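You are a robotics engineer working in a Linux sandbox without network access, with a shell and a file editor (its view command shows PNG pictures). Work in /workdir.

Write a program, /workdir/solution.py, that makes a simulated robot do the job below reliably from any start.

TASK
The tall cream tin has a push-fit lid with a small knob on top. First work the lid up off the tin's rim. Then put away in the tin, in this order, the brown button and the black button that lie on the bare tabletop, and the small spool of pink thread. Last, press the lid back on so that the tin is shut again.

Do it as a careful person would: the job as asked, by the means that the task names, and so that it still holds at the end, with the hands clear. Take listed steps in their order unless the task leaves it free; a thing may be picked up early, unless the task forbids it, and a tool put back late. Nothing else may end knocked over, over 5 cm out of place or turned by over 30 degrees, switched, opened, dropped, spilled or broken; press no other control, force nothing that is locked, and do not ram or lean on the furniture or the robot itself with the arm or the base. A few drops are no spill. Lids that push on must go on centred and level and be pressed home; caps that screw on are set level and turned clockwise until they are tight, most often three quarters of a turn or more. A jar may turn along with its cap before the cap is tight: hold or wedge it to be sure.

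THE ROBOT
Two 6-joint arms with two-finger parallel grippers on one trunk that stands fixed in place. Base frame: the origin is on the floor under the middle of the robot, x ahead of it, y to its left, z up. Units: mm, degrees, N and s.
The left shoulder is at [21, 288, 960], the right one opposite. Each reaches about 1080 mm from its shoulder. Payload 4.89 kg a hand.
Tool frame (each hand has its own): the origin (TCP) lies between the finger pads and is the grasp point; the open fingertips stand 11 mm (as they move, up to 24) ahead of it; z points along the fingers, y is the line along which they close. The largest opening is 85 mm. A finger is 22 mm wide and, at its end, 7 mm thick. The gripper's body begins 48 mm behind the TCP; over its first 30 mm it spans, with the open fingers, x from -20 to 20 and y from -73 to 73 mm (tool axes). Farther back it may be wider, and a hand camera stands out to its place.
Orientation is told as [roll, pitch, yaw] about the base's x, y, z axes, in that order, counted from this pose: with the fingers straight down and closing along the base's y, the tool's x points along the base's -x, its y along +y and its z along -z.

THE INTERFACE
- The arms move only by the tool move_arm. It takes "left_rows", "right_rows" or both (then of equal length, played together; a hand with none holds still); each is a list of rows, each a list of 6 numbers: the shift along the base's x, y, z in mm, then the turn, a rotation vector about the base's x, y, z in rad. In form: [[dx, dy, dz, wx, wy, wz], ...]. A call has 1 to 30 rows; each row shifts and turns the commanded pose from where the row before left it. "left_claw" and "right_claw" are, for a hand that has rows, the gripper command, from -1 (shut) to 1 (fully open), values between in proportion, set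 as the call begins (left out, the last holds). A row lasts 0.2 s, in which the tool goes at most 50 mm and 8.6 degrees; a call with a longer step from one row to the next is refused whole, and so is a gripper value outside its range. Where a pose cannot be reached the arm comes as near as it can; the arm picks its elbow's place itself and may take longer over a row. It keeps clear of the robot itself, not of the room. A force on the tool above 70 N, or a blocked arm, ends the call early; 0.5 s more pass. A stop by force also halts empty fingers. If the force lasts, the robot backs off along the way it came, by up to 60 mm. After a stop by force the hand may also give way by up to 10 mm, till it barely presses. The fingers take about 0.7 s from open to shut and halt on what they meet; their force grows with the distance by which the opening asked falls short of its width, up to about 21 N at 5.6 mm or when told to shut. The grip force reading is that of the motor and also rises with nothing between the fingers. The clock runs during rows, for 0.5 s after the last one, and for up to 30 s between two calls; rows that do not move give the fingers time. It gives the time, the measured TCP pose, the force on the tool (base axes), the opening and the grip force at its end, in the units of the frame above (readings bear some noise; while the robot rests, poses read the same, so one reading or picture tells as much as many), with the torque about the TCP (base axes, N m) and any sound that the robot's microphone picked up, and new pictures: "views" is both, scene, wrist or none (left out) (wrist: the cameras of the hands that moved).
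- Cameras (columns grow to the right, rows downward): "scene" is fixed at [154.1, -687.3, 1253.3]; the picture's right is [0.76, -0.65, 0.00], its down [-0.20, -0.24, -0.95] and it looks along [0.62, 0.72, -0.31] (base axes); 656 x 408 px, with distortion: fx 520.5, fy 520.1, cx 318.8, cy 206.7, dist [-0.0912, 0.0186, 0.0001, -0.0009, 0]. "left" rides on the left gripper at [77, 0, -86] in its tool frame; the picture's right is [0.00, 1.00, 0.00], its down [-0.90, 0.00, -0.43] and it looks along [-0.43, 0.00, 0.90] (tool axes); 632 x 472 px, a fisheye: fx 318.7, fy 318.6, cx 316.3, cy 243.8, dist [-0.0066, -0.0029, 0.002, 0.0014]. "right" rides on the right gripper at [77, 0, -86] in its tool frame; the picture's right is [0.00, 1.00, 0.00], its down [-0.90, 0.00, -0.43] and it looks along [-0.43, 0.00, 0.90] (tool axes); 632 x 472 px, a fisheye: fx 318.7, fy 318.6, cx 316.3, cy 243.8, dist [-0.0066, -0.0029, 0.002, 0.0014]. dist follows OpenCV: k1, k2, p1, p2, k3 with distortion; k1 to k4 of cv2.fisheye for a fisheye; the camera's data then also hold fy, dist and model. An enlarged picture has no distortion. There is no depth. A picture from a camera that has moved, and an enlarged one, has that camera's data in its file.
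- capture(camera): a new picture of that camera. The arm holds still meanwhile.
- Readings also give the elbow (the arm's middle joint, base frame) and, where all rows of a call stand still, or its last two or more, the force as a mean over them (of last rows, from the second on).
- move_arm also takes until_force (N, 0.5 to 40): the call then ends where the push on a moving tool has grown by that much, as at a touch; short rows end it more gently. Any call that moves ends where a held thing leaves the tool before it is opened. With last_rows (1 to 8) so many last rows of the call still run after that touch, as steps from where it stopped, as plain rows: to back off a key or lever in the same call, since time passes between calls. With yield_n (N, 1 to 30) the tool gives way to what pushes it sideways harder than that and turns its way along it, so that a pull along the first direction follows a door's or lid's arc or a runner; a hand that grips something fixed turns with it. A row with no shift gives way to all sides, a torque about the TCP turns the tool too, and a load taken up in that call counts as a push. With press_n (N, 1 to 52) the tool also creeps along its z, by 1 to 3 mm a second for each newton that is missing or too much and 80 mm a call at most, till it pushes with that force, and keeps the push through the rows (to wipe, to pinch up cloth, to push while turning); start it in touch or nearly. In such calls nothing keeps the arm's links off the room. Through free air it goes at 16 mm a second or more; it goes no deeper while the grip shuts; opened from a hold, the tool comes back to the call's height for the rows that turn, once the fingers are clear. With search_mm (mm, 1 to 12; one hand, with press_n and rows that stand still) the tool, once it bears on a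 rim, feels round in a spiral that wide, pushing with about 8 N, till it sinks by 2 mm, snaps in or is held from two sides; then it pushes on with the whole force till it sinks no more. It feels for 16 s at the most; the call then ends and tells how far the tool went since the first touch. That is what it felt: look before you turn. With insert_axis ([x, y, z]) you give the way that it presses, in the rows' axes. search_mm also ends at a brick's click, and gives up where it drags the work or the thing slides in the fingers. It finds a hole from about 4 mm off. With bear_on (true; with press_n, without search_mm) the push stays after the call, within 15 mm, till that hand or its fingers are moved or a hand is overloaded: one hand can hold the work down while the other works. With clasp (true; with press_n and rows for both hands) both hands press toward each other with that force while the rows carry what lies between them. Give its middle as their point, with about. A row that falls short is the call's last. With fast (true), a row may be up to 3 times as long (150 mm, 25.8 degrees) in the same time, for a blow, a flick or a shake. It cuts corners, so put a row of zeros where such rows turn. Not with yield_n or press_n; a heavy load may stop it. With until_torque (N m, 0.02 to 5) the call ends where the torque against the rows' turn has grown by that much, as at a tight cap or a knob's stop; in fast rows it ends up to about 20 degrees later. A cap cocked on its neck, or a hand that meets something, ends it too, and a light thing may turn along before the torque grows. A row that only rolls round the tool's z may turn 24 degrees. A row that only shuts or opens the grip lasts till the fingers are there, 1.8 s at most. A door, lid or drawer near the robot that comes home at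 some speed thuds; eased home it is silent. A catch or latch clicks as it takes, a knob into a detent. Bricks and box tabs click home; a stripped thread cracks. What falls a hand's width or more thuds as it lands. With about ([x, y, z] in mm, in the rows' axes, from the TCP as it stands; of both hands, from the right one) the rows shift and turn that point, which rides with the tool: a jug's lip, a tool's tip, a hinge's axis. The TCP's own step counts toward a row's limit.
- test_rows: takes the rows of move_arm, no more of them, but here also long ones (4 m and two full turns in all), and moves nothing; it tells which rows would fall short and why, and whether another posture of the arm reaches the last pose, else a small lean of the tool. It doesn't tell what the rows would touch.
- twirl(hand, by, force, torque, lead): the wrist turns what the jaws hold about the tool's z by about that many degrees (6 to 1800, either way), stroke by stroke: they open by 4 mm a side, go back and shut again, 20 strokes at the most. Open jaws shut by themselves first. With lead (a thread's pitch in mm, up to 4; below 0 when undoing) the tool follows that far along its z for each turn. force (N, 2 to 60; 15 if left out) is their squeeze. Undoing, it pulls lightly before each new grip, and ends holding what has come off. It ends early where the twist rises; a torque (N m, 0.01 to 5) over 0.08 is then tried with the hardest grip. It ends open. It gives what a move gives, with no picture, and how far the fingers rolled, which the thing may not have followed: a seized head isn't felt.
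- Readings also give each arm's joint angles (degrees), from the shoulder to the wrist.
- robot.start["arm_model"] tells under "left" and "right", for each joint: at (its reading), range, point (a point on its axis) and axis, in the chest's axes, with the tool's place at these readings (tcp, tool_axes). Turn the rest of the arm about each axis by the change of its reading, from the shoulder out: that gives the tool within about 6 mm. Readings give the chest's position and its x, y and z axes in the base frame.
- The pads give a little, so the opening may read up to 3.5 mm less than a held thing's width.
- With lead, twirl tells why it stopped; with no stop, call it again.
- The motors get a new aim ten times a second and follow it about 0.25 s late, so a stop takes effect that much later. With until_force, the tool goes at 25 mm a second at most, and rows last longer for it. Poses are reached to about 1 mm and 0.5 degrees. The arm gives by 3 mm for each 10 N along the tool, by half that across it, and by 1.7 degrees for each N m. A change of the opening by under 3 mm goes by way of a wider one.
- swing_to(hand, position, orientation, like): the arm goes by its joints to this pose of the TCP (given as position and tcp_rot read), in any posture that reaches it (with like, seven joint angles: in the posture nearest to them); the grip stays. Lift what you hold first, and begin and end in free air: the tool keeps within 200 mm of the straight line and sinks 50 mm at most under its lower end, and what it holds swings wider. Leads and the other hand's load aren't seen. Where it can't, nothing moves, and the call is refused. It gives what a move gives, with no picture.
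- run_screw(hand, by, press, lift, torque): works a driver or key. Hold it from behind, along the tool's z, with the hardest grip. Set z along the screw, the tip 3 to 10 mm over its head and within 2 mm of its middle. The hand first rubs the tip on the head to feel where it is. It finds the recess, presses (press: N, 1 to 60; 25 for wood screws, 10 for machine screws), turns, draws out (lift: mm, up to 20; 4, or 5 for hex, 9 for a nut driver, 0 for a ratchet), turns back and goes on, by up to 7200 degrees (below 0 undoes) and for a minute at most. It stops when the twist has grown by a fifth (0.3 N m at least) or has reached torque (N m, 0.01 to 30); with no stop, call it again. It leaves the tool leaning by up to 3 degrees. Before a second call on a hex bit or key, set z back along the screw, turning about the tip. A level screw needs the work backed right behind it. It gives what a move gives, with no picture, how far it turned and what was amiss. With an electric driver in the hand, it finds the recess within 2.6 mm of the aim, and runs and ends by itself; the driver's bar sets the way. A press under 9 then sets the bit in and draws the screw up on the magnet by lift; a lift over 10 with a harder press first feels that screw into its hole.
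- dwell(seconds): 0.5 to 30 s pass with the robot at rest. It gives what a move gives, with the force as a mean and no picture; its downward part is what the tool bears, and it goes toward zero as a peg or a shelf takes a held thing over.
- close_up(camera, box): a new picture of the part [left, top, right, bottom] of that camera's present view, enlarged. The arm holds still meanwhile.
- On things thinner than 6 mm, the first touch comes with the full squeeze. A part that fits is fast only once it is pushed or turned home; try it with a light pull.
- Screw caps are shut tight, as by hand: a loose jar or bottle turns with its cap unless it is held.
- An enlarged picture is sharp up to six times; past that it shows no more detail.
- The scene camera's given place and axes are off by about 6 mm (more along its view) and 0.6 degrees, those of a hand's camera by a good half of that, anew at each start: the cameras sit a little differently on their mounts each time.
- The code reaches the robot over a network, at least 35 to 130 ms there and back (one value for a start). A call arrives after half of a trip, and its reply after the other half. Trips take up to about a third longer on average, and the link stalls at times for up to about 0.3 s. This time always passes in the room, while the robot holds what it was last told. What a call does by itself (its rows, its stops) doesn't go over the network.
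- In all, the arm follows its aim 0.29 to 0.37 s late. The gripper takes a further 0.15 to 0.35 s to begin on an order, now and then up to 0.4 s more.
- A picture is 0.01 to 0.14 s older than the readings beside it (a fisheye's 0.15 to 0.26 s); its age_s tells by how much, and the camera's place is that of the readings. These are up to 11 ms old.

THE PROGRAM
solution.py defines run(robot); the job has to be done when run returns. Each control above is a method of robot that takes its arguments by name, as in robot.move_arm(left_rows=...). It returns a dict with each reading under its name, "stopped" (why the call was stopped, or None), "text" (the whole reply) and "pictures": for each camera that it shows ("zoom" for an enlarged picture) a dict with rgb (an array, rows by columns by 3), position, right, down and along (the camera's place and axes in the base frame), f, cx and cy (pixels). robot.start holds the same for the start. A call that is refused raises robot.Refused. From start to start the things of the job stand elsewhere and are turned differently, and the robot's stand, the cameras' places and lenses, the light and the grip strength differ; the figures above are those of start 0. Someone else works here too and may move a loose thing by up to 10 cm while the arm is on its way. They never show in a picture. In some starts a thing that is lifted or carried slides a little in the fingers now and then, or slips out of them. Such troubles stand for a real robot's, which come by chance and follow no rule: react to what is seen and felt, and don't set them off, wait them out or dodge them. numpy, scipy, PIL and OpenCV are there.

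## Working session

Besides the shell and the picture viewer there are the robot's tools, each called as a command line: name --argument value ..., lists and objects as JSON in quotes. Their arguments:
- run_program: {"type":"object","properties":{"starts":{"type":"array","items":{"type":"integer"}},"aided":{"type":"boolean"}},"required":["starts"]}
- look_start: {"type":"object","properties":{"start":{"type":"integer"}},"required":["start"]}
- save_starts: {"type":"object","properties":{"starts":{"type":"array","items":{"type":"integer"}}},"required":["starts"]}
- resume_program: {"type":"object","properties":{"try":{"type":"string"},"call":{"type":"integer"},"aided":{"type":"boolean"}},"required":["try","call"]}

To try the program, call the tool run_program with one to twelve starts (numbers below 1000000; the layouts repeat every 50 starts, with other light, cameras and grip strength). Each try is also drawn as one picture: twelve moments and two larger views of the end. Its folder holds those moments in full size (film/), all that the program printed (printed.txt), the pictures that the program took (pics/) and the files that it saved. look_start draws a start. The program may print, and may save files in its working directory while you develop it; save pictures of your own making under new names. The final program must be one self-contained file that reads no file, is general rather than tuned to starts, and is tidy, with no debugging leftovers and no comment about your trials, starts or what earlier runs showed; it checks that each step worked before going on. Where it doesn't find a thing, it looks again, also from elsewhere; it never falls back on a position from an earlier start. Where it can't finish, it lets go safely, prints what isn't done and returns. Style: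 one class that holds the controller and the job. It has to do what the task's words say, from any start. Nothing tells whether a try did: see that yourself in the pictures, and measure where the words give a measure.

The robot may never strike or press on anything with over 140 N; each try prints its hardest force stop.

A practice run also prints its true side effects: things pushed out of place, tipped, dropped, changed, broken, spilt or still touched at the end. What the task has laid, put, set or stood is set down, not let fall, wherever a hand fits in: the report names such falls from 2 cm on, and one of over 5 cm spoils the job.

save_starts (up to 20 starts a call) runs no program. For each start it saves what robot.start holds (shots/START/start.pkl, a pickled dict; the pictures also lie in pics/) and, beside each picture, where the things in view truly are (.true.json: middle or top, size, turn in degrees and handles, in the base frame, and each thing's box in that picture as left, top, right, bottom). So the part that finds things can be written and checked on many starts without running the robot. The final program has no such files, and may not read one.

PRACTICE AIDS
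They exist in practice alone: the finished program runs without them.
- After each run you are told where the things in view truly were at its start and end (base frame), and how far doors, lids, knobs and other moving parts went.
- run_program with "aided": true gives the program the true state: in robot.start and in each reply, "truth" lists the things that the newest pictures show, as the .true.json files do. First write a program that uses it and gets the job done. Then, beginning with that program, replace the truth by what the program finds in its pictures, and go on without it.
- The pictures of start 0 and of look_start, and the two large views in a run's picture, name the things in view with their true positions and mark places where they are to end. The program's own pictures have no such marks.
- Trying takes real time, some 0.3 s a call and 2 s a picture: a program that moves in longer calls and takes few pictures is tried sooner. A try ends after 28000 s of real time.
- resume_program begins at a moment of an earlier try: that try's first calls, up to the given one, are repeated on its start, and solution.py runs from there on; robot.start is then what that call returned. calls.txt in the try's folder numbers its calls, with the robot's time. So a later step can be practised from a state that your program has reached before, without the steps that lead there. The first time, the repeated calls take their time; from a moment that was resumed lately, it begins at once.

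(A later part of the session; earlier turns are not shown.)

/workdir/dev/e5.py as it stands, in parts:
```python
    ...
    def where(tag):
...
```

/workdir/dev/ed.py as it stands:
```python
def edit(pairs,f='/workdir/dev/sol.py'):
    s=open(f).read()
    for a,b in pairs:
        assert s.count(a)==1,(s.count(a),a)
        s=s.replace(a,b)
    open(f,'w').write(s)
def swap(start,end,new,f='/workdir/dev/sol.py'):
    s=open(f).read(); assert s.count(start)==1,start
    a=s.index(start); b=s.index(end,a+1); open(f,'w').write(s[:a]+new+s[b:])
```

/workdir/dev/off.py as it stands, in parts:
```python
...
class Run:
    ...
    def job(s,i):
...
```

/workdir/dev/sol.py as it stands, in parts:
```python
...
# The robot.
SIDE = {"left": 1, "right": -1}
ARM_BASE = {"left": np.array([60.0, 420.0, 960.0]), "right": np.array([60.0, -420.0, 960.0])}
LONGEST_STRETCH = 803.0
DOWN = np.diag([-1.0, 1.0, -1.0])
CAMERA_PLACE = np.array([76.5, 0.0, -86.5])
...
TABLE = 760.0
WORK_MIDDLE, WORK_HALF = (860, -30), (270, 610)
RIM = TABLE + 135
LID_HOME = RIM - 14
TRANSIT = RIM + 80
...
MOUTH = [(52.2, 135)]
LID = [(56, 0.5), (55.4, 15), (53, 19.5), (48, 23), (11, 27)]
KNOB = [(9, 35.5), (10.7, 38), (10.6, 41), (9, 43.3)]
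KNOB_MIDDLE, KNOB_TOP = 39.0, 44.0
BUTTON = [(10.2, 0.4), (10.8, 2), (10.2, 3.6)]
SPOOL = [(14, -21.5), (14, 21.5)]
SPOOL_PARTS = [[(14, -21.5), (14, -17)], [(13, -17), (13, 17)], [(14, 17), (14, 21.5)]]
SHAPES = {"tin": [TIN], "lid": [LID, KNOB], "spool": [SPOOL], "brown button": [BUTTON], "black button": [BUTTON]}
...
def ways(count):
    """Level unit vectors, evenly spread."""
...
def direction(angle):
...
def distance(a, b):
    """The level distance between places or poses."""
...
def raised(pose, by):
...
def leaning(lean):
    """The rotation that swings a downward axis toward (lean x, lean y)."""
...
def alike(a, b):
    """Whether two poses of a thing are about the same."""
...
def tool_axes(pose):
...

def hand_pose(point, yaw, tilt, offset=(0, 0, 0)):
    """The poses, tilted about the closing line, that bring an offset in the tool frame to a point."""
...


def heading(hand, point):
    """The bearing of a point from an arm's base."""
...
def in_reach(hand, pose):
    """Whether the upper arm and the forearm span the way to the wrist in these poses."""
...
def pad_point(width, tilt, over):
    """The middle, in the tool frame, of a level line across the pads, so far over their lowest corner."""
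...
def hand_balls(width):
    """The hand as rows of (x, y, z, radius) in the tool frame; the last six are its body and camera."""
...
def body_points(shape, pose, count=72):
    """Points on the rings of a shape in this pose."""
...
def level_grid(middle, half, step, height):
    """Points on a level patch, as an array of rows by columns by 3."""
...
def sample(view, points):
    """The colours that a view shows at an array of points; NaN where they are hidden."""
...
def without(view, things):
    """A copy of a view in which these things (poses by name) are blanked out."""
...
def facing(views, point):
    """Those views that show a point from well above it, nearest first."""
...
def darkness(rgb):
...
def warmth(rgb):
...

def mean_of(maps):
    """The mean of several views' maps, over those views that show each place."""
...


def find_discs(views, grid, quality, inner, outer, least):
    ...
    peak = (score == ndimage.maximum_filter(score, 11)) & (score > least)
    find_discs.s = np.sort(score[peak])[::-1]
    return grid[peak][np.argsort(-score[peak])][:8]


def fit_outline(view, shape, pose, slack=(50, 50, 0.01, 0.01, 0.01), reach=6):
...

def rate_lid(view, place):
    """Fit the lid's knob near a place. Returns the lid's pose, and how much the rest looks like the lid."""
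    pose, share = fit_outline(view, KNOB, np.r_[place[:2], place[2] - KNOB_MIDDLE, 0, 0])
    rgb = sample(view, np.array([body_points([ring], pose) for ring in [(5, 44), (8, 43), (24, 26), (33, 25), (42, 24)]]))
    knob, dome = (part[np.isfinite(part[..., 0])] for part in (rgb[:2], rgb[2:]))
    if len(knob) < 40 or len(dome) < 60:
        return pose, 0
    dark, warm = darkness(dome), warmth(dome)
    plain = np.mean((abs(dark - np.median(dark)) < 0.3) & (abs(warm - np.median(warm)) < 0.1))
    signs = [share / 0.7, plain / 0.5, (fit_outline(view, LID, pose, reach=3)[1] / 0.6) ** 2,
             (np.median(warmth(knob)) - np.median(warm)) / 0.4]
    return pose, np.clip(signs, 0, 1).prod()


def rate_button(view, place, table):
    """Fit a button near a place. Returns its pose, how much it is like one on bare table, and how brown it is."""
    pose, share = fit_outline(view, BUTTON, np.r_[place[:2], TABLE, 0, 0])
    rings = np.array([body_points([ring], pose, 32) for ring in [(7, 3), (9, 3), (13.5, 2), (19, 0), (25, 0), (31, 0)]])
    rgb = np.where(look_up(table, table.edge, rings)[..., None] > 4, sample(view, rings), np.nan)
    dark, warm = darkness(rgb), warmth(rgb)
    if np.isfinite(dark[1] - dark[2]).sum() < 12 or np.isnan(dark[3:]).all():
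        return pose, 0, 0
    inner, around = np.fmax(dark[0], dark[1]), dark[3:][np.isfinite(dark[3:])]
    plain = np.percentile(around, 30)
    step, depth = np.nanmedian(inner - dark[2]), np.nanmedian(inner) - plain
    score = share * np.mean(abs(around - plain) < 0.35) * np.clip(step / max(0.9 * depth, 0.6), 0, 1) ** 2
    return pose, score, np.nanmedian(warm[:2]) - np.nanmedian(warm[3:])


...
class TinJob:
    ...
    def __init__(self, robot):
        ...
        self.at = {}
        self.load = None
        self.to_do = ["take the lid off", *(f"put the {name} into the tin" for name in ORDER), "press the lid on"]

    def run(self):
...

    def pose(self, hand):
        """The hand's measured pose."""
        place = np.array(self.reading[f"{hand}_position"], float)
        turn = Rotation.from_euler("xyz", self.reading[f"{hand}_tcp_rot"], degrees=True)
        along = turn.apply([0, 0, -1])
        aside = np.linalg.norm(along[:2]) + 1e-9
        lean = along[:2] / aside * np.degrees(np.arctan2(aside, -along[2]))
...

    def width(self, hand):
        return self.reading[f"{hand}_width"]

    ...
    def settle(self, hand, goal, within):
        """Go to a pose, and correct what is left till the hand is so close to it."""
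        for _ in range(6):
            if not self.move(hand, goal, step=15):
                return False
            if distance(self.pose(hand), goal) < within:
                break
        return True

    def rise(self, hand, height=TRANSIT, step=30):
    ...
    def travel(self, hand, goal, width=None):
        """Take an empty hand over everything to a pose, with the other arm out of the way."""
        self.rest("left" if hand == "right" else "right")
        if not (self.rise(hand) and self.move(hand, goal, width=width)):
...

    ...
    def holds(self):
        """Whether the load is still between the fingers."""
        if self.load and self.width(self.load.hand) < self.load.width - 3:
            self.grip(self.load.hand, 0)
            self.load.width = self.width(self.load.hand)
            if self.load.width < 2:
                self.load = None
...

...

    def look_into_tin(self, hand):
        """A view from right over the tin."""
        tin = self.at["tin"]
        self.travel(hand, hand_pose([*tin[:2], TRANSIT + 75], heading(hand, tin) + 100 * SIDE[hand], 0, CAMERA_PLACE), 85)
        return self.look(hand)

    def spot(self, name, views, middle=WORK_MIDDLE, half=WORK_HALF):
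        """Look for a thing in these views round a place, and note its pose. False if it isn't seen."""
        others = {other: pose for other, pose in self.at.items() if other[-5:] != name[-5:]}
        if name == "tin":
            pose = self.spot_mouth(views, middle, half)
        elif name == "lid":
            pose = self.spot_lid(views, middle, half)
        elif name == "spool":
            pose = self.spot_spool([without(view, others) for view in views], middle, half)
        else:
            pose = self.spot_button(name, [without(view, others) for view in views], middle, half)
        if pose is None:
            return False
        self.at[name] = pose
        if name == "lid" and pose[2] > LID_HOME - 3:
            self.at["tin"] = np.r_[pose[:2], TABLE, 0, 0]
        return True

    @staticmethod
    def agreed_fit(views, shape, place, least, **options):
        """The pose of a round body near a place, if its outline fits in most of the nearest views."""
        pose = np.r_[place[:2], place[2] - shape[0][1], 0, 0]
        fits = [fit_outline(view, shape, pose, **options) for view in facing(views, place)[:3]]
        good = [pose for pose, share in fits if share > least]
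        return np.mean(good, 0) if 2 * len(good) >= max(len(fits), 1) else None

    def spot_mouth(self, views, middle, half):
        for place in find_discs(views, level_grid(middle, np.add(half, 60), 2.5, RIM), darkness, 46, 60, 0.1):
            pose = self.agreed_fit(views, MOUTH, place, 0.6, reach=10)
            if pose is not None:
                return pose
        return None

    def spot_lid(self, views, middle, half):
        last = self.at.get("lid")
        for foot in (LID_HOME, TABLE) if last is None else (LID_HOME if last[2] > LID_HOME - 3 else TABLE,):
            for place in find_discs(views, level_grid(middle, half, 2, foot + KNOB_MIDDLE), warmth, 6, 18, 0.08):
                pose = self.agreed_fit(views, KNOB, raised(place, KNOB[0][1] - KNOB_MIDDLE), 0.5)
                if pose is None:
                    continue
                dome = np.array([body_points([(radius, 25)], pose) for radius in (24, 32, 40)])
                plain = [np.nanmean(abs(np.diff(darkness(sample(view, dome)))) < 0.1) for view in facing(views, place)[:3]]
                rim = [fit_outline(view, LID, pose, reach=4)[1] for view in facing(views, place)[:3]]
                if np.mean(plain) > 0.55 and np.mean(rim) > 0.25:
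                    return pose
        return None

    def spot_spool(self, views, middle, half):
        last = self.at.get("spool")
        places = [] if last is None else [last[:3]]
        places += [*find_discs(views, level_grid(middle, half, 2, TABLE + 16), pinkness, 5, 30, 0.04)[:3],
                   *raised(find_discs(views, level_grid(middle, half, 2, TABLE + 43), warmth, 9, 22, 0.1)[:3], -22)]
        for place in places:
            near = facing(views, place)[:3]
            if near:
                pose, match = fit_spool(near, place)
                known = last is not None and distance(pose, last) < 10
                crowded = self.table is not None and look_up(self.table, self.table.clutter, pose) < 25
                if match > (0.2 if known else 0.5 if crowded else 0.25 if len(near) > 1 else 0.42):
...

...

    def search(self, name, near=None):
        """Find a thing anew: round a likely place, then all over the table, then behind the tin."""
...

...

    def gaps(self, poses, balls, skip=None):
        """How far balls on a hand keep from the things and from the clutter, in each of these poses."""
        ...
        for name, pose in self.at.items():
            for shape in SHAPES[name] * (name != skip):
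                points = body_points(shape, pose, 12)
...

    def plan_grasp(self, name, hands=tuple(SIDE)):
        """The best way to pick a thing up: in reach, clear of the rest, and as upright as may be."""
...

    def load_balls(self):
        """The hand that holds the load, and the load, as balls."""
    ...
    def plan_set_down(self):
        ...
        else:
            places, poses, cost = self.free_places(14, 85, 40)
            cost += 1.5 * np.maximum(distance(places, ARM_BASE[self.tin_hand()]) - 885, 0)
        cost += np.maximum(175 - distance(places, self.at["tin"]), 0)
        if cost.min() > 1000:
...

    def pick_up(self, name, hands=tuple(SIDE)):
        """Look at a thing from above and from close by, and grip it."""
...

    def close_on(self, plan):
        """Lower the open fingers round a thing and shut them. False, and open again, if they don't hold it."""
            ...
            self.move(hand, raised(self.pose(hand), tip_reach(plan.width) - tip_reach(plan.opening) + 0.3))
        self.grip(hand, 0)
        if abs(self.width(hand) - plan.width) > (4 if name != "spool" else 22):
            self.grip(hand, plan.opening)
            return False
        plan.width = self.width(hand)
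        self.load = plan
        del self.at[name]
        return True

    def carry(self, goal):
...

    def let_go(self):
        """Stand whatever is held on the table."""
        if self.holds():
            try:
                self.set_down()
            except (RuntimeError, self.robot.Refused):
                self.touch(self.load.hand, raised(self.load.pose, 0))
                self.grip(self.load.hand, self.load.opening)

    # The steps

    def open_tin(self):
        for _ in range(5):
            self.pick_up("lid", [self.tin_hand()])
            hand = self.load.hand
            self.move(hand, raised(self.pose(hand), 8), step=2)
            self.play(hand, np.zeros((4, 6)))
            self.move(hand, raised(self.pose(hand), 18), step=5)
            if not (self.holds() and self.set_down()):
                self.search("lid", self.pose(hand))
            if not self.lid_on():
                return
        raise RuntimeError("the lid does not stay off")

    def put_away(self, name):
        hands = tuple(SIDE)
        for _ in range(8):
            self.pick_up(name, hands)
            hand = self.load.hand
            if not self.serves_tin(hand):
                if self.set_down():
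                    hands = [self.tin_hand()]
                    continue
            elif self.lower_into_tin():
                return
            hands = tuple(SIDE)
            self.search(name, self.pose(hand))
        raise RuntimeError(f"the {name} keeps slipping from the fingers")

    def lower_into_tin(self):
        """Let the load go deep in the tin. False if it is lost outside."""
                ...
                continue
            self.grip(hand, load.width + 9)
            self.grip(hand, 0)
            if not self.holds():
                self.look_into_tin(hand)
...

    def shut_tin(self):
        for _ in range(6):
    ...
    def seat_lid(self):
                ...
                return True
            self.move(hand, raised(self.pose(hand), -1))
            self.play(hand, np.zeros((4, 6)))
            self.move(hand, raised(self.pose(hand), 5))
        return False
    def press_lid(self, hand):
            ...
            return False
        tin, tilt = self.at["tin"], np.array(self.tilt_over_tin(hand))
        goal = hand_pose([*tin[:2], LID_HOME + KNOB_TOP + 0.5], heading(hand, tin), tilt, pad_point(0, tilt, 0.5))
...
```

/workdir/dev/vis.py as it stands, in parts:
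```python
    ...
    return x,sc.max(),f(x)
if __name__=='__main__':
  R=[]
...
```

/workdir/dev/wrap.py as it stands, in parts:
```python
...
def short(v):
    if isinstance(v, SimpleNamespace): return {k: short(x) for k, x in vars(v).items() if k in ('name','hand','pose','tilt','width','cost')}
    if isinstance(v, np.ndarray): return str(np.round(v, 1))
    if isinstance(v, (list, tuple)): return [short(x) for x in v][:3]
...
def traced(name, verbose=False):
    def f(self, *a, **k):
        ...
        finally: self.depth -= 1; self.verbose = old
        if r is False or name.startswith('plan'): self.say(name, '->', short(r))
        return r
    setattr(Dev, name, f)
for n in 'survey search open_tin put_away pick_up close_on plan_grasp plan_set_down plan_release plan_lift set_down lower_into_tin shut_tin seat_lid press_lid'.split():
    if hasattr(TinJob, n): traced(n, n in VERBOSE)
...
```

View /workdir/view/a.jpg

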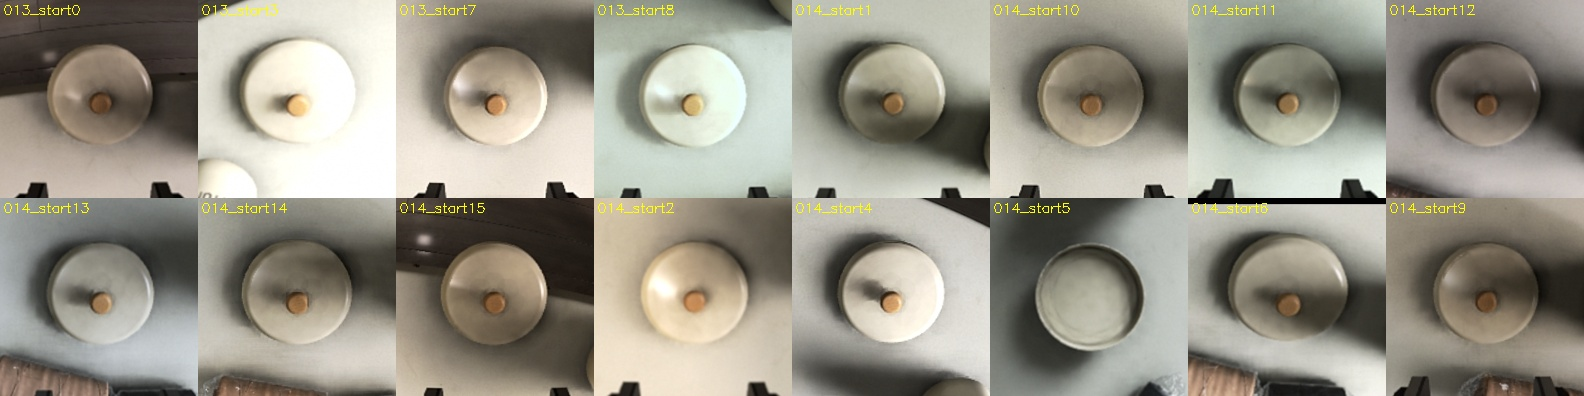

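```bash
cd /workdir; grep -h -B2 -A2 "pop" runs/014_start{1,2,4,6,9}/trace.txt | cut -c1-200; grep -h "pop" runs/00*/printed.txt | head -12 | cut -c1-260; cat runs/014_start1/printed.txt | head -30; ls runs
```

```text
 34   46.0       . r [ -1.    1.5 -18.2] [ 909.5 -169.1  960.4   16.6    2.9    0.8] w 48.9 F [0.0, 0.3, -0.4] T [0.01, 0.02, -0.03]  
 35   48.1       . r [  0.1   0.  -26.5] [ 909.7 -168.7  933.8   16.6    3.     0.8] w 48.9 F [-0.1, -1.2, 0.1] T [-0.01, 0.01, -0.03]  
 36   50.1       . r [0. 0. 0.] [ 909.7 -168.6  933.7   16.6    3.     0.8] w 20.3 F [0.07, -0.07, -0.04] T [0.02, 0.04, 0.0]  pop
 37   51.8     . r [0. 0. 8.] [ 909.4 -168.5  942.3   16.6    3.     0.8] w 20.3 F [-0.7, -1.2, -0.3] T [0.01, 0.0, 0.02]  
 38   53.4     . r [0. 0. 0.] [ 909.4 -168.5  942.1   16.6    3.     0.8] w 20.3 F [0.11, 0.24, -0.52] T [0.04, 0.0, 0.0]  
--
 34   42.5       . r [ -1.    0.3 -18.5] [ 773.2 -290.2  959.4   10.3   -0.     0.1] w 48.9 F [0.9, 0.1, 0.1] T [-0.03, 0.0, -0.01]  
 35   44.7       . r [  0.2   0.3 -26. ] [ 772.8 -290.3  933.5   10.8   -0.3   -0.3] w 48.9 F [0.0, 0.1, -0.6] T [0.01, -0.01, 0.01]  
 36   46.8       . r [0. 0. 0.] [ 772.8 -290.6  933.2   10.8   -0.4   -0.3] w 20.6 F [-0.09, -0.04, -0.08] T [0.01, 0.02, 0.0]  pop
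 37   48.5     . r [0. 0. 8.] [ 772.9 -290.5  941.5   10.8   -0.4   -0.3] w 20.6 F [-0.5, -0.6, -0.8] T [-0.04, -0.02, -0.03]  
 38   49.9     . r [0. 0. 0.] [ 772.8 -290.3  941.5   10.8   -0.4   -0.3] w 20.6 F [0.13, -0.05, -0.67] T [0.02, 0.01, 0.02]  
--
 35   43.9       . r [ -0.2   0.8 -26.2] [867.6 -31.8 934.5  25.5   5.4   2.6] w 48.1 F [-0.2, -0.1, 0.8] T [0.0, -0.02, -0.02]  
 36   46.0       . r [0. 0. 0.] [867.7 -31.9 934.6  25.5   5.5   2.6] w 20.9 F [-0.02, -0.45, -0.01] T [0.01, 0.03, 0.0]  
 37   47.8     . r [0. 0. 8.] [867.9 -31.9 942.7  25.5   5.4   2.6] w 20.9 F [0.6, 0.7, -1.3] T [-0.03, 0.0, 0.0]  pop
 38   49.3     . r [0. 0. 0.] [868.  -31.9 942.7  25.5   5.4   2.6] w 20.9 F [-0.1, -0.05, -0.65] T [-0.02, -0.04, -0.03]  
 39   50.8     . r [ 0.  0. 18.] [867.8 -31.7 959.9  25.5   5.5   2.6] w 20.9 F [-0.1, -0.2, -0.1] T [0.02, 0.04, 0.0]  
--
 35   47.1       . r [  0.   -0.2 -27.1] [971.6 -46.6 934.8  22.2  24.1   9.8] w 48.3 F [-0.3, 0.3, 0.2] T [-0.01, 0.0, 0.0]  
 36   49.2       . r [0. 0. 0.] [971.5 -46.5 934.7  22.2  24.1   9.7] w 20.5 F [-0.03, 0.11, 0.01] T [0.03, 0.01, 0.0]  
 37   51.0     . r [0. 0. 8.] [972.1 -46.3 942.4  22.2  24.1   9.8] w 20.5 F [0.7, -0.5, -0.4] T [-0.01, 0.0, -0.02]  pop
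 38   52.5     . r [0. 0. 0.] [972.1 -46.3 942.4  22.2  24.1   9.8] w 20.5 F [-0.03, 0.07, -0.6] T [-0.01, -0.02, -0.01]  
 39   54.1     . r [ 0.  0. 18.] [971.7 -46.6 960.7  22.2  24.1   9.8] w 20.5 F [0.0, 0.0, -1.5] T [0.0, 0.03, -0.01]  
--
 35   45.1       . r [ 0.8 -1.5  0.5] [ 863.7 -188.5  960.2   16.1    0.2   -0.5] w 48.2 F [-0.5, -0.2, 0.0] T [-0.04, 0.0, 0.02]  
 36   47.3       . r [  0.1   0.2 -26.8] [ 863.9 -188.4  933.9   16.1   -0.2    0.1] w 48.2 F [-0.5, 0.8, -0.9] T [0.0, -0.01, 0.0]  
 37   49.5       . r [0. 0. 0.] [ 864.1 -188.4  933.6   16.1   -0.2    0.1] w 20.7 F [-0.02, -0.14, 0.05] T [0.0, 0.0, 0.01]  pop
 38   51.2     . r [0. 0. 8.] [ 865.  -188.1  941.2   16.1   -0.2    0.1] w 20.7 F [-0.5, 0.2, -1.1] T [-0.03, 0.0, 0.0]  
 39   52.8     . r [0. 0. 0.] [ 865.  -188.   941.2   16.1   -0.2    0.1] w 20.7 F [0.31, -0.08, -0.66] T [-0.03, -0.01, -0.01]  
grip t 7.0 r [774.3, -289.0, 931.7] [0.0, 0.0, 0.0] F [0.11, -0.01, 0.1] T [-0.03, -0.01, 0.02] w 20.8  pop
grip t 146.7 r [774.2, -289.9, 931.8] [0.1, 0.1, 0.0] F [-0.13, 0.01, 0.08] T [0.02, -0.02, 0.02] w 20.8  pop
  up t 166.4 r [773.5, -290.1, 954.7] [0.1, 0.1, 0.0] F [-0.4, 0.9, -0.5] T [0.0, -0.03, 0.0] w 20.8  pop
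  up t 165.7 r [775.1, -289.9, 960.0] [0.1, 0.1, 0.0] F [0.6, 0.4, -1.0] T [0.0, 0.0, -0.02] w 20.8  pop
  up t 183.9 r [777.9, -287.4, 959.9] [0.2, -1.1, 0.3] F [-1.0, -0.6, -0.8] T [0.01, 0.0, 0.02] w 20.8  pop
  up t 258.8 r [765.0, -285.0, 959.5] [-1.4, -1.4, 0.9] F [0.3, -0.2, -0.4] T [-0.01, 0.01, -0.02] w 20.8  pop
slips 1 searches 1 seats 1 BIGERR 0 MISS 5 t 336.7 Done: both buttons and the spool are in the tin, and its lid is pressed home.
003_start0
004_start0
005_start2
006_start2
007_start2
008_start2
009_start2
010_start1
010_start3
010_start4
010_start6
010_start7
010_start8
011_start1
011_start8
012_start3
013_start0
013_start3
013_start7
013_start8
014_start1
014_start10
014_start11
014_start12
014_start13
014_start14
014_start15
014_start2
014_start4
014_start5
014_start6
014_start9
015_start5
```

```bash
cd /workdir; cp dev/sol.py dev/sol_v1.py; cat > dev/e1.py <<'E'
from ed import *
edit([("    find_discs.s = np.sort(score[peak])[::-1]\n",""),
('SIDE = {"left": 1, "right": -1}\n','SIDE = {"left": 1, "right": -1}\nOTHER = {"left": "right", "right": "left"}\n'),
('self.rest("left" if hand == "right" else "right")','self.rest(OTHER[hand])'),
('KNOB_MIDDLE, KNOB_TOP = 39.0, 44.0\n','KNOB_MIDDLE, KNOB_TOP = 39.0, 44.0\nLID_LEAN = 31.0  # of a lid that rests on its knob and its shoulder\n'),
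('''def hand_pose(point''','''def pose_from(hand, place, turn):
    """The poses of a hand at these places, turned from upright by these rotations."""
    along = turn.apply([0, 0, -1])
    aside = np.linalg.norm(along[..., :2], axis=-1, keepdims=True) + 1e-9
    lean = along[..., :2] / aside * np.degrees(np.arctan2(aside, -along[..., 2:]))
    yaw, bearing = (leaning(lean).inv() * turn).as_rotvec(degrees=True)[..., 2:], heading(hand, place)[..., None]
    return np.concatenate([place, (yaw - bearing + 180) % 360 - 180 + bearing, lean], -1)


def backed(pose, by):
    """A hand's pose, drawn back along the fingers."""
    return np.r_[pose[:3] - by * tool_axes(pose)[:, 2], pose[3:]]


def hand_pose(point'''),
('''def mean_of(maps)''','''def edginess(rgb):
    """Whether an edge runs near each cell of a picture, from 0 to 1."""
    slope = np.hypot(*np.gradient(darkness(rgb))) + 2 * np.hypot(*np.gradient(warmth(rgb)))
    return np.where(np.isnan(slope), np.nan, ndimage.maximum_filter(np.nan_to_num(slope / 0.1).clip(0, 1), 5))


def mean_of(maps)'''),
("        self.load = None\n        self.to_do","        self.load = None\n        self.covered = 0\n        self.to_do"),
("self.load.width - 3:","0.85 * self.load.width:"),
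("if self.load.width < 2:","if self.load.width < 1.2:"),
("if other[-5:] != name[-5:]}","if SHAPES[other] != SHAPES[name]}"),
('''if name == "lid" and pose[2] > LID_HOME - 3:
            self.at["tin"]''','''if name == "lid" and abs(pose[2] - LID_HOME) < 2:
            self.at["tin"]'''),
])
swap("def rate_lid(","def rate_button",'''def rate_lid(view, place):
    """Fit the lid's knob near a place. Returns the lid's pose, and how much the rest looks like the lid."""
    pose, share = fit_outline(view, KNOB, np.r_[place[:2], place[2] - KNOB_MIDDLE, 0, 0])
    rings = [(5, 44), (8, 43), (24, 26), (33, 25), (42, 24)]
    rgb = sample(view, np.array([body_points([ring], pose) for ring in rings]))
    knob, dome = (part[np.isfinite(part[..., 0])] for part in (rgb[:2], rgb[2:]))
    if len(knob) < 40 or len(dome) < 60:
        return pose, 0
    dark, warm = darkness(dome), warmth(dome)
    plain = np.mean((abs(dark - np.median(dark)) < 0.3) & (abs(warm - np.median(warm)) < 0.1))
    rim = fit_outline(view, LID, pose, reach=4)[1]
    signs = [share / 0.7, plain / 0.5, (rim / 0.6) ** 2, (np.median(warmth(knob)) - np.median(warm)) / 0.4]
    return pose, np.clip(signs, 0, 1).prod() * (1 + 0.1 * rim)


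def fit_overturned_lid(views, place):
    """Fit the lid, level or leaning on its knob, to two or more views. Returns its pose and how well it matches."""
    fits = []
    for lean in [(180, 0), *(180 - LID_LEAN) * ways(20)]:
        poses, shares = zip(*[fit_outline(view, [(55.5, 0)], np.r_[place, lean], reach=16) for view in views])
        pose = np.mean(poses, 0)
        fits.append((pose, np.mean(shares) - 0.05 * distance(poses, pose).max()))
    return max(fits, key=lambda fit: fit[1])


''')
swap("    def pose(self, hand)","    def width",'''    def pose(self, hand):
        """The hand's measured pose."""
        turn = Rotation.from_euler("xyz", self.reading[f"{hand}_tcp_rot"], degrees=True)
        return pose_from(hand, np.array(self.reading[f"{hand}_position"], float), turn)

''')
swap("    def look_into_tin","    def spot(",'''    def look_into_tin(self, hand):
        """Look down into the open tin. Returns how many square mm more of its floor are covered than before."""
        for _ in range(3):
            tin = self.at["tin"]
            yaw = heading(hand, tin) + 100 * SIDE[hand]
            self.travel(hand, hand_pose([*tin[:2], TRANSIT + 75], yaw, 0, CAMERA_PLACE), 85)
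            view = self.look(hand)
            if not self.spot("tin", [view], tin, 125):
                self.search("tin")
            elif distance(self.at["tin"], tin) < 20:
                floor = level_grid(self.at["tin"], 50, 1, TABLE + 3)
                dark = np.where(distance(floor, self.at["tin"]) < 48, darkness(sample(view, floor)), np.nan)
                before = self.covered
                self.covered = ndimage.binary_opening(dark > np.nanmedian(dark) + 0.4, iterations=4).sum()
                return self.covered - before
        raise RuntimeError("the inside of the tin cannot be seen")

''')
swap("    @staticmethod\n    def agreed_fit","    def spot_spool",'''    @staticmethod
    def spot_mouth(views, middle, half):
        for place in find_discs(views, level_grid(middle, np.add(half, 60), 2.5, RIM), darkness, 46, 60, 0.1):
            start = np.r_[place[:2], TABLE, 0, 0]
            fits = [fit_outline(view, MOUTH, start, reach=10) for view in facing(views, place)[:3]]
            good = [pose for pose, share in fits if share > 0.6]
            if 2 * len(good) >= max(len(fits), 1):
                return np.mean(good, 0)
        return None

    def spot_lid(self, views, middle, half):
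        """The lid may be home on the tin, loose on its rim, or on the table either way up."""
        tin, last, found = self.at.get("tin"), self.at.get("lid"), []
        if tin is None:
            feet = [LID_HOME]
        else:
            feet = [TABLE, *np.linspace(LID_HOME, RIM, 4)] if last is None or self.lid_overturned() else [last[2]]
        for foot in feet:
            area = (middle, half) if foot < LID_HOME - 3 or tin is None else (tin, 125)
            for place in find_discs(views, level_grid(*area, 2, foot + KNOB_MIDDLE), warmth, 6, 18, 0.08):
                ratings = [rate_lid(view, place) for view in facing(views, place)[:3]]
                if ratings:
                    poses, scores = zip(*ratings)
                    found.append((np.median(scores), np.median(poses, 0)))
        score, pose = max(found, key=lambda entry: entry[0], default=(0, None))
        if score > 0.45:
            return pose
        return self.spot_overturned_lid(views, middle, half) if tin is not None else None

    def spot_overturned_lid(self, views, middle, half):
        views = [without(view, {"tin": self.at["tin"]}) for view in views]
        for place in find_discs(views, level_grid(middle, half, 3, TABLE + 43), edginess, 52, 18, 0.15)[:4]:
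            near = facing(views, place)[:3]
            if len(near) > 1:
                pose, match = fit_overturned_lid(near, place)
                if match > 0.55:
                    return pose
        return None

''')
edit([('''    def search(self''','''    def lid_overturned(self):
        return "lid" in self.at and np.linalg.norm(self.at["lid"][3:]) > 90

    def search(self'''),
("def gaps(self, poses, balls, skip=None)","def gaps(self, poses, balls, skip=())"),
("(name != skip)","(name not in skip)"),
])
swap("    def plan_grasp","    def load_balls",'''    def grasp_cost(self, hand, poses, opening, skip):
        """How awkward each of these poses is: leaning, turned far, near other things or out of reach."""
        things, clutter = self.gaps(poses, hand_balls(opening), skip)
        turn = abs(poses[:, 3] - heading(hand, poses))
        cost = np.linalg.norm(poses[:, 4:], axis=1) + 0.03 * turn
        cost += 2 * np.maximum(14 - things, 0) + 60 * (things < 3) + 0.7 * np.maximum(14 - clutter, 0)
        return cost + 1000 * (~in_reach(hand, raised(poses, 20)) | (turn > 155))

    @staticmethod
    def cheapest(plans):
        plan = min(plans, key=lambda plan: plan.cost)
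        if plan.cost > 1000:
            raise RuntimeError(f"the {plan.name} is out of reach")
        return plan

    def plan_grasp(self, name, relay_cost):
        """The best way to pick a thing up. relay_cost counts against a hand that doesn't reach the tin."""
        pose, plans = self.at[name], []
        foot = pose[2] if name == "lid" else TABLE
        skip = [name, "tin"] if name == "lid" and self.lid_on() else [name]
        for hand in SIDE:
            bearing, serves = heading(hand, pose), self.serves_tin(hand)
            tilts = np.arange(min(self.tilt_over_tin(hand), 32) * serves if name == "lid" else -30, 33.0, 2)
            for height, over, width, opening, yaw in self.holds_on(name):
                turns = np.arange(-150, 151, 10) if yaw is None else (yaw - bearing + np.array([180, 0])) % 360 - 180
                turn, tilt = (values.ravel() for values in np.meshgrid(turns, tilts))
                offsets = pad_point(width, tilt, over)
                poses = hand_pose([*pose[:2], foot + height], bearing + turn, tilt, offsets)
                cost = self.grasp_cost(hand, poses, opening, skip) + 0.2 * width + relay_cost * (not serves)
                best = np.argmin(cost)
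                plans.append(SimpleNamespace(name=name, hand=hand, pose=poses[best], offset=offsets[best], width=width,
                                             tilt=tilt[best], height=height, opening=opening, cost=cost[best]))
        return self.cheapest(plans)

    def plan_wall_grip(self):
        """The best way to pinch the wall of the overturned lid; its offset is that of the knob."""
        lid, plans = self.at["lid"], []
        yaw, side = (values.ravel() for values in np.meshgrid(np.arange(0, 360.0, 10), [-90, 90]))
        wall = np.c_[55 * direction(yaw + side), np.full(len(yaw), 7)]
        grips = hand_pose(wall, yaw, 180 + LID_LEAN, pad_point(2, LID_LEAN, 7))
        turns = leaning(lid[3:]) * Rotation.from_matrix(tool_axes(grips) @ DOWN)
        for hand in SIDE:
            poses = pose_from(hand, leaning(lid[3:]).apply(grips[:, :3]) + lid[:3], turns)
            cost = self.grasp_cost(hand, poses, 30, ["lid"])
            best = np.argmin(cost)
            offset = ([0, 0, KNOB_MIDDLE] - grips[best, :3]) @ tool_axes(grips[best])
            plans.append(SimpleNamespace(name="lid", hand=hand, pose=poses[best], offset=offset, width=2.5,
                                         opening=30, cost=cost[best]))
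        return self.cheapest(plans)

    def plan_handover(self, offsets):
        """Poses by hand, leaning toward each other high over free table, in which these offsets meet."""
        places = raised(self.table.grid[::4, ::4].reshape(-1, 3), TRANSIT + 20 - TABLE)
        cost = -np.minimum(np.minimum(self.table.edge, self.table.clutter + 40), 130)[::4, ::4].ravel()
        cost += np.maximum(200 - distance(places, self.at["tin"]), 0) + 0.1 * abs(places[:, 1])
        poses = {hand: hand_pose(places, 90 * SIDE[hand], LID_LEAN - 90, offsets[hand]) for hand in SIDE}
        for hand in SIDE:
            cost += 1000 * ~in_reach(hand, poses[hand] + [20, 0, 0, 0, 0, 0])
        return {hand: poses[hand][np.argmin(cost)] for hand in SIDE}

''')
edit([('''            places, poses, cost = self.free_places(14, 85, 40)
            cost += 1.5''','''            places, poses, cost = self.free_places(14, 85, 40)
        if not self.serves_tin(self.load.hand):
            cost += 1.5''')])
swap("    def pick_up(","    def close_on",'''    def fetch(self, name):
        """Get a thing into a hand that reaches the tin, and return that hand. The other one may bring it nearer."""
        for attempt in range(5):
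            self.pick_up(name, 300 if attempt or name == "lid" else 12)
            hand = self.load.hand
            if self.serves_tin(hand):
                return hand
            if not self.set_down():
                self.search(name, self.pose(hand))
        raise RuntimeError(f"the {name} could not be brought to the tin")

    def pick_up(self, name, relay_cost):
        """Look at a thing from above and from close by, and grip it."""
        for _ in range(8):
            if name == "lid" and self.lid_overturned():
                self.turn_lid_over()
                continue
            plan = self.go_above(name, relay_cost)
            if not self.recheck(plan.hand, name):
                self.search(name)
                continue
            plan, before = self.go_above(name, relay_cost), dict(self.at)
            self.move(plan.hand, raised(plan.pose, 45), step=25)
            if self.recheck(plan.hand, name) and all(alike(self.at[other], before[other]) for other in before):
                if self.close_on(plan):
                    return
        raise RuntimeError(f"the {name} could not be picked up")

    def go_above(self, name, relay_cost):
        plan = self.plan_grasp(name, relay_cost)
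        self.travel(plan.hand, raised(plan.pose, max(TRANSIT - plan.pose[2], 60)), plan.opening)
        return plan

''')
edit([('''        self.grip(hand, 0)
        if abs(self.width(hand) - plan.width) > (4 if name != "spool" else 22):
            self.grip(hand, plan.opening)
            return False
        plan.width = self.width(hand)
        self.load = plan
        del self.at[name]
        return True
''','''        return self.take(plan, 22 if name == "spool" else 4)

    def take(self, plan, slack):
        """Shut the fingers. False, and open again, if they stop too far from the thing's width."""
        self.grip(plan.hand, 0)
        if abs(self.width(plan.hand) - plan.width) > slack:
            self.grip(plan.hand, plan.opening)
            return False
        plan.width = self.width(plan.hand)
        self.load = plan
        self.at.pop(plan.name, None)
        return True

    def turn_lid_over(self):
        """Lift the overturned lid by its wall, take it by its knob with the other hand, and stand it upright."""
        self.search("lid")
        if not self.lid_overturned():
            return
        plan = self.plan_wall_grip()
        hand, above = plan.hand, backed(plan.pose, 35)
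        self.travel(hand, raised(above, TRANSIT - above[2]), plan.opening)
        self.move(hand, above, step=25)
        self.touch(hand, plan.pose)
        if not (self.take(plan, 1.5) and self.hand_lid_over() and self.set_down()):
            self.let_go()
            self.search("lid", self.pose(hand))

    def hand_lid_over(self):
        """Pass the lid from the hand on its wall to the other, and turn it level. False if that fails."""
        giver, taker = self.load.hand, OTHER[self.load.hand]
        offset = pad_point(21, LID_LEAN, 10.5)
        poses = self.plan_handover({giver: self.load.offset, taker: offset})
        level = hand_pose([*poses[taker][:2], TABLE + KNOB_MIDDLE], heading(taker, poses[taker]), LID_LEAN, offset)
        plan = SimpleNamespace(name="lid", hand=taker, pose=level, offset=offset, width=21, tilt=LID_LEAN,
                               height=KNOB_MIDDLE, opening=56)
        if not (self.rise(giver, TRANSIT + 20) and self.move(giver, poses[giver], step=30) and self.holds()):
            return False
        self.move(taker, backed(poses[taker], 50), width=plan.opening)
        self.touch(taker, poses[taker])
        if not (self.holds() and self.take(plan, 4)):
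            self.move(taker, backed(poses[taker], 70))
            self.rest(taker)
            return False
        self.grip(giver, 24)
        self.move(giver, backed(poses[giver], 70), step=20)
        self.rest(giver)
        return self.move(taker, raised(level, TRANSIT - level[2])) and self.holds()
''')])
swap("    def let_go","    def shut_tin",'''    def let_go(self):
        """Put whatever is held back where it was picked up."""
        if self.holds():
            load = self.load
            self.move(load.hand, np.r_[load.pose[:2], max(self.pose(load.hand)[2], TRANSIT + 20), load.pose[3:]])
            self.touch(load.hand, load.pose)
            self.grip(load.hand, load.opening)
            self.load = None

    # The steps

    def open_tin(self):
        for _ in range(6):
            hand = self.fetch("lid")
            self.move(hand, raised(self.pose(hand), 8), step=2)
            self.move(hand, raised(self.pose(hand), 18), step=5)
            if self.holds() and self.set_down():
                self.look_into_tin(hand)
                return
            self.search("lid", self.pose(hand))
        raise RuntimeError("the lid keeps slipping from the fingers")

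    def put_away(self, name):
        for _ in range(8):
            hand = self.fetch(name)
            self.lower_into_tin()
            place = self.pose(hand)
            aside = distance(place, self.at["tin"])
            if aside < 200 and self.look_into_tin(hand) > 90:
                return
            if aside > 40:
                self.search(name, place)
            elif not self.spot(name, self.look_round(place, 130), place, 200):
                return  # It left the fingers over the tin's mouth, and lies hidden on or under the others.
        raise RuntimeError(f"the {name} keeps slipping from the fingers")

    def lower_into_tin(self):
        """Let the load go deep in the tin, unless it is lost on the way."""
        load, hand = self.load, self.load.hand
        hang = 55 if load.name == "spool" else 28
        self.carry(self.plan_lift())
        for _ in range(5):
            if not self.holds():
                return
            goal, before = self.plan_release(), self.at["tin"]
            if not self.carry(raised(goal, RIM + hang + 14 - goal[2])):
                return
            seen = self.spot("tin", [self.look(hand)], before, 125)
            if not (self.holds() and seen and distance(self.at["tin"], before) < 10):
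                continue
            goal = self.plan_release()
            self.settle(hand, raised(goal, RIM + hang + 2 - goal[2]), 1.5)
            if self.holds():
                self.touch(hand, goal)
            if self.holds() and self.pose(hand)[2] < RIM + hang - 25:
                self.grip(hand, load.width + 9)
        if self.holds():
            raise RuntimeError(f"the {load.name} could not be lowered into the tin")

''')
edit([('''            self.pick_up("lid", [self.tin_hand()])
            hand = self.load.hand
            if self.seat_lid()''','''            hand = self.fetch("lid")
            if self.seat_lid()'''),
('''                self.grip(hand, load.width + 9)
''','''                self.grip(hand, load.width + 9)
                self.grip(hand, 0)
'''),
('''        for _ in range(6):
            if not self.settle(hand, raised(over, 4), 0.5):
                return False
            self.touch(hand, raised(over, -10), force=2)
            if not self.holds():
                return False
            if self.pose(hand)[2] < over[2] - 7:''','''        for nudge in [(0, 0), *1.4 * ways(6)]:
            aim = np.r_[over[:2] + nudge, over[2:]]
            if not (self.holds() and self.settle(hand, raised(aim, 4), 0.5)):
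                return False
            self.touch(hand, raised(aim, -10), force=2)
            if self.holds() and self.pose(hand)[2] < over[2] - 5:'''),
('''            self.move(hand, raised(self.pose(hand), -1))
            self.play(hand, np.zeros((4, 6)))
''',''),
('''tin, tilt = self.at["tin"], np.array(self.tilt_over_tin(hand))''','''tin, tilt = self.at["tin"], self.tilt_over_tin(hand)'''),
])
E
(cd dev; python3 e1.py); sed -i "s/'survey search open_tin/'survey search look_into_tin fetch turn_lid_over hand_lid_over plan_wall_grip plan_handover let_go open_tin/; s/if r is False or name.startswith('plan')/if r is False or name.startswith(('plan', 'look_into'))/; s/    if isinstance(v, np.ndarray)/    if isinstance(v, dict): return {k: short(x) for k, x in v.items()}\n    if isinstance(v, np.ndarray)/" dev/wrap.py
cat > dev/t19.py <<'E'
from off import *
def show(rn,idx,tin):
    r=Run(rn); V=[r.view(i) for i in idx]; j=r.job(idx[-1]); j.at={'tin':np.r_[tin,TABLE,0,0]}
    T=[t for t in r.S[idx[-1]]['truth'] if t['name']=='lid'][0]
    W=[without(v,j.at) for v in V]
    t0=time.time()
    for place in find_discs(W, level_grid(WORK_MIDDLE, WORK_HALF, 3, TABLE + 43), edginess, 52, 18, 0.15)[:4]:
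        near=facing(W,place)[:3]
        print('  cand',place,len(near),fit_overturned_lid(near,place) if len(near)>1 else '')
    p=j.spot_lid(V,WORK_MIDDLE,WORK_HALF)
    k=np.subtract(T['handles'][0],T['centre']); k/=np.linalg.norm(k)
    print(rn,idx,p,None if p is None else (leaning(p[3:]).apply([0,0,22])+p[:3],leaning(p[3:]).apply([0,0,1])),T['centre'],k,round(time.time()-t0,1))
if __name__=='__main__':
    show('015_start5',[0,1],[818,-24]); show('015_start5',[5,6],[818,-24]); show('014_start5',[8,9],[818,-24])
E
python3 dev/t19.py
```

```text
  cand [ 995. -193.  803.] 2 (array([ 997.05, -187.49,  803.  ,  149.  ,   -0.  ]), np.float64(0.1564367809093346))
  cand [ 911. -214.  803.] 2 (array([ 906.35, -203.52,  803.  ,  180.  ,    0.  ]), np.float64(0.8110357671086038))
  cand [ 749. -160.  803.] 1 
  cand [755. -55. 803.] 1 
015_start5 [0, 1] [ 906.35 -203.52  803.    180.      0.  ] (array([ 906.35, -203.52,  781.  ]), array([-0., -0., -1.])) [907.0, -202.0, 782.0] [ 0.  0. -1.] 5.9
  cand [ 731. -166.  803.] 2 (array([ 728.2 , -171.98,  803.  ,  180.  ,    0.  ]), np.float64(0.3003694561955161))
  cand [ 785. -268.  803.] 2 (array([ 791.43, -259.56,  803.  ,  141.71,   46.04]), np.float64(0.5888697283323232))
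  cand [ 725. -559.  803.] 1 
  cand [ 737. -406.  803.] 2 (array([ 747.76, -408.11,  803.  ,  -46.04, -141.71]), np.float64(0.28036743410014675))
015_start5 [5, 6] [ 791.43 -259.56  803.    141.71   46.04] (array([ 780.65, -263.07,  784.14]), array([-0.49, -0.16, -0.86])) [782.0, -262.0, 783.0] [-0.51 -0.17 -0.85] 7.0
  cand [851. 311. 803.] 2 (array([852.49, 305.52, 803.  , 120.54,  87.58]), np.float64(0.4162433977052661))
  cand [737. -13. 803.] 2 (array([754.51, -15.92, 803.  ,  87.58, 120.54]), np.float64(0.30789216100428934))
  cand [ 722. -127.  803.] 2 (array([ 716.33, -113.96,  803.  ,   46.04, -141.71]), np.float64(0.3437873892947668))
  cand [872. 305. 803.] 2 (array([870.4 , 304.93, 803.  , 120.54,  87.58]), np.float64(0.5160509579490767))
014_start5 [8, 9] [817.89 -24.66 881.     0.    -0.  ] (array([817.89, -24.66, 903.  ]), array([-0.,  0.,  1.])) [818.0, -24.0, 903.0] [0. 0. 1.] 7.2
```

```bash
cd /workdir; cat > dev/x2.py <<'E'

def go(self):
    self.search('lid', self.pose('right'))
    self.open_tin()
E
python3 dev/mkx.py 014_start5 9 dev/x2.py "turn_lid_over hand_lid_over set_down"; tail -3 runs/015_start5/calls.txt; python3 -c "
import sys; sys.path.insert(0,'dev')
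from off import *
print(Run('014_start5').S[9]['at'])"
```

```text
70 95.4 s move_arm
71 96.2 s move_arm
72 96.3 s capture
{'lid': array([817.88, -24.71, 881.  ,  -0.  ,  -0.  ]), 'tin': array([817.88, -24.71, 760.  ,   0.  ,   0.  ]), 'spool': array([832.51, 267.04, 781.5 ,   0.  ,  -0.  ]), 'black button': array([713.54, -61.94, 760.  ,   0.  ,   0.  ]), 'brown button': array([771.74, 152.71, 760.  ,   0.  ,  -0.  ])}
```

resume_program --try "014_start5" --call 43 --aided true

```text
start 5: the program ran to its end; ended at 255 s after 98 calls; force stops 0; side effects: none; picture: runs/016_start5/film.png
truly, at the start (base frame, mm): button tin middle [818.0, -24.0, 827.0], turned -110.0 degrees; button middle [771.0, 156.0, 762.0], turned -103.0 degrees; button middle [714.0, -60.0, 762.0], turned -159.0 degrees; thread spool middle [831.0, 268.0, 781.0], turned 78.0 degrees; lid middle [818.0, -24.0, 903.0], turned -110.0 degrees
truly, at the end (base frame, mm): button tin middle [818.0, -25.0, 827.0], turned -110.0 degrees; button middle [771.0, 156.0, 762.0], turned -103.0 degrees; button middle [714.0, -60.0, 762.0], turned -159.0 degrees; thread spool middle [831.0, 268.0, 781.0], turned 78.0 degrees; lid middle [915.0, -281.0, 782.0], turned -119.0 degrees; double-sided tape roll middle [1078.0, -83.0, 766.0], turned 90.0 degrees; wrapped thread roll middle [1061.0, -260.0, 787.0], turned 90.0 degrees; zip tape middle [1107.0, -157.0, 764.0], turned to 0.3 degrees (shut 0.0, open 100.0); strip of clear wrapping film middle [1116.0, -236.0, 767.0], its own corners [[1112.0, -292.0, 766.0], [1139.0, -204.0, 793.0], [1127.0, -183.0, 770.0], [1107.0, -264.0, 784.0]], 76% lying open; rubber stamp middle [1030.0, 170.0, 799.0], turned 170.0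 degrees; lower zip pull middle [1151.0, -51.0, 765.0], turned to -0.0 degrees (shut 0.0, open 165.0); zip tape middle [1162.0, -71.0, 762.0], turned to 0.2 degrees (shut 0.0, open 100.0); zip tape middle [1172.0, -54.0, 761.0], turned to -0.1 degrees (shut 0.0, open 100.0); zip tape middle [1174.0, -158.0, 763.0], turned to 0.1 degrees (shut 0.0, open 100.0); zip tape middle [1170.0, -180.0, 761.0], turned to 0.0 degrees (shut 0.0, open 100.0); zip tape middle [1189.0, -103.0, 764.0], turned to -0.0 degrees (shut 0.0, open 100.0)
truly, parts that move: zip tape turns from 0 (shut) to 100 (open) degrees: 0.3 at the start, 0.3 to 0.3 on the way, 0.3 at the end; zip tape turns from 0 (shut) to 100 (open) degrees: 0 at the start, 0 to 0 on the way, 0 at the end; zip tape turns from 0 (shut) to 100 (open) degrees: 0.1 at the start, 0.1 to 0.1 on the way, 0.1 at the end; zip tape turns from 0 (shut) to 100 (open) degrees: -0 at the start, -0 to -0 on the way, -0 at the end; zip tape turns from 0 (shut) to 100 (open) degrees: 0.2 at the start, 0.2 to 0.2 on the way, 0.2 at the end; zip tape turns from 0 (shut) to 100 (open) degrees: -0.1 at the start, -0.1 to -0.1 on the way, -0.1 at the end; zip tape turns from 0 (shut) to 100 (open) degrees: -0 at the start, -0 to -0 on the way, -0 at the end; zip tape turns from 0 (shut) to 100 (open) degrees: -0.1 at the start, -0.1 to -0.1 on the way, -0.1 at the end
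slips 1 searches 4 seats 0 BIGERR 2 MISS 0 t 254.9 end
```

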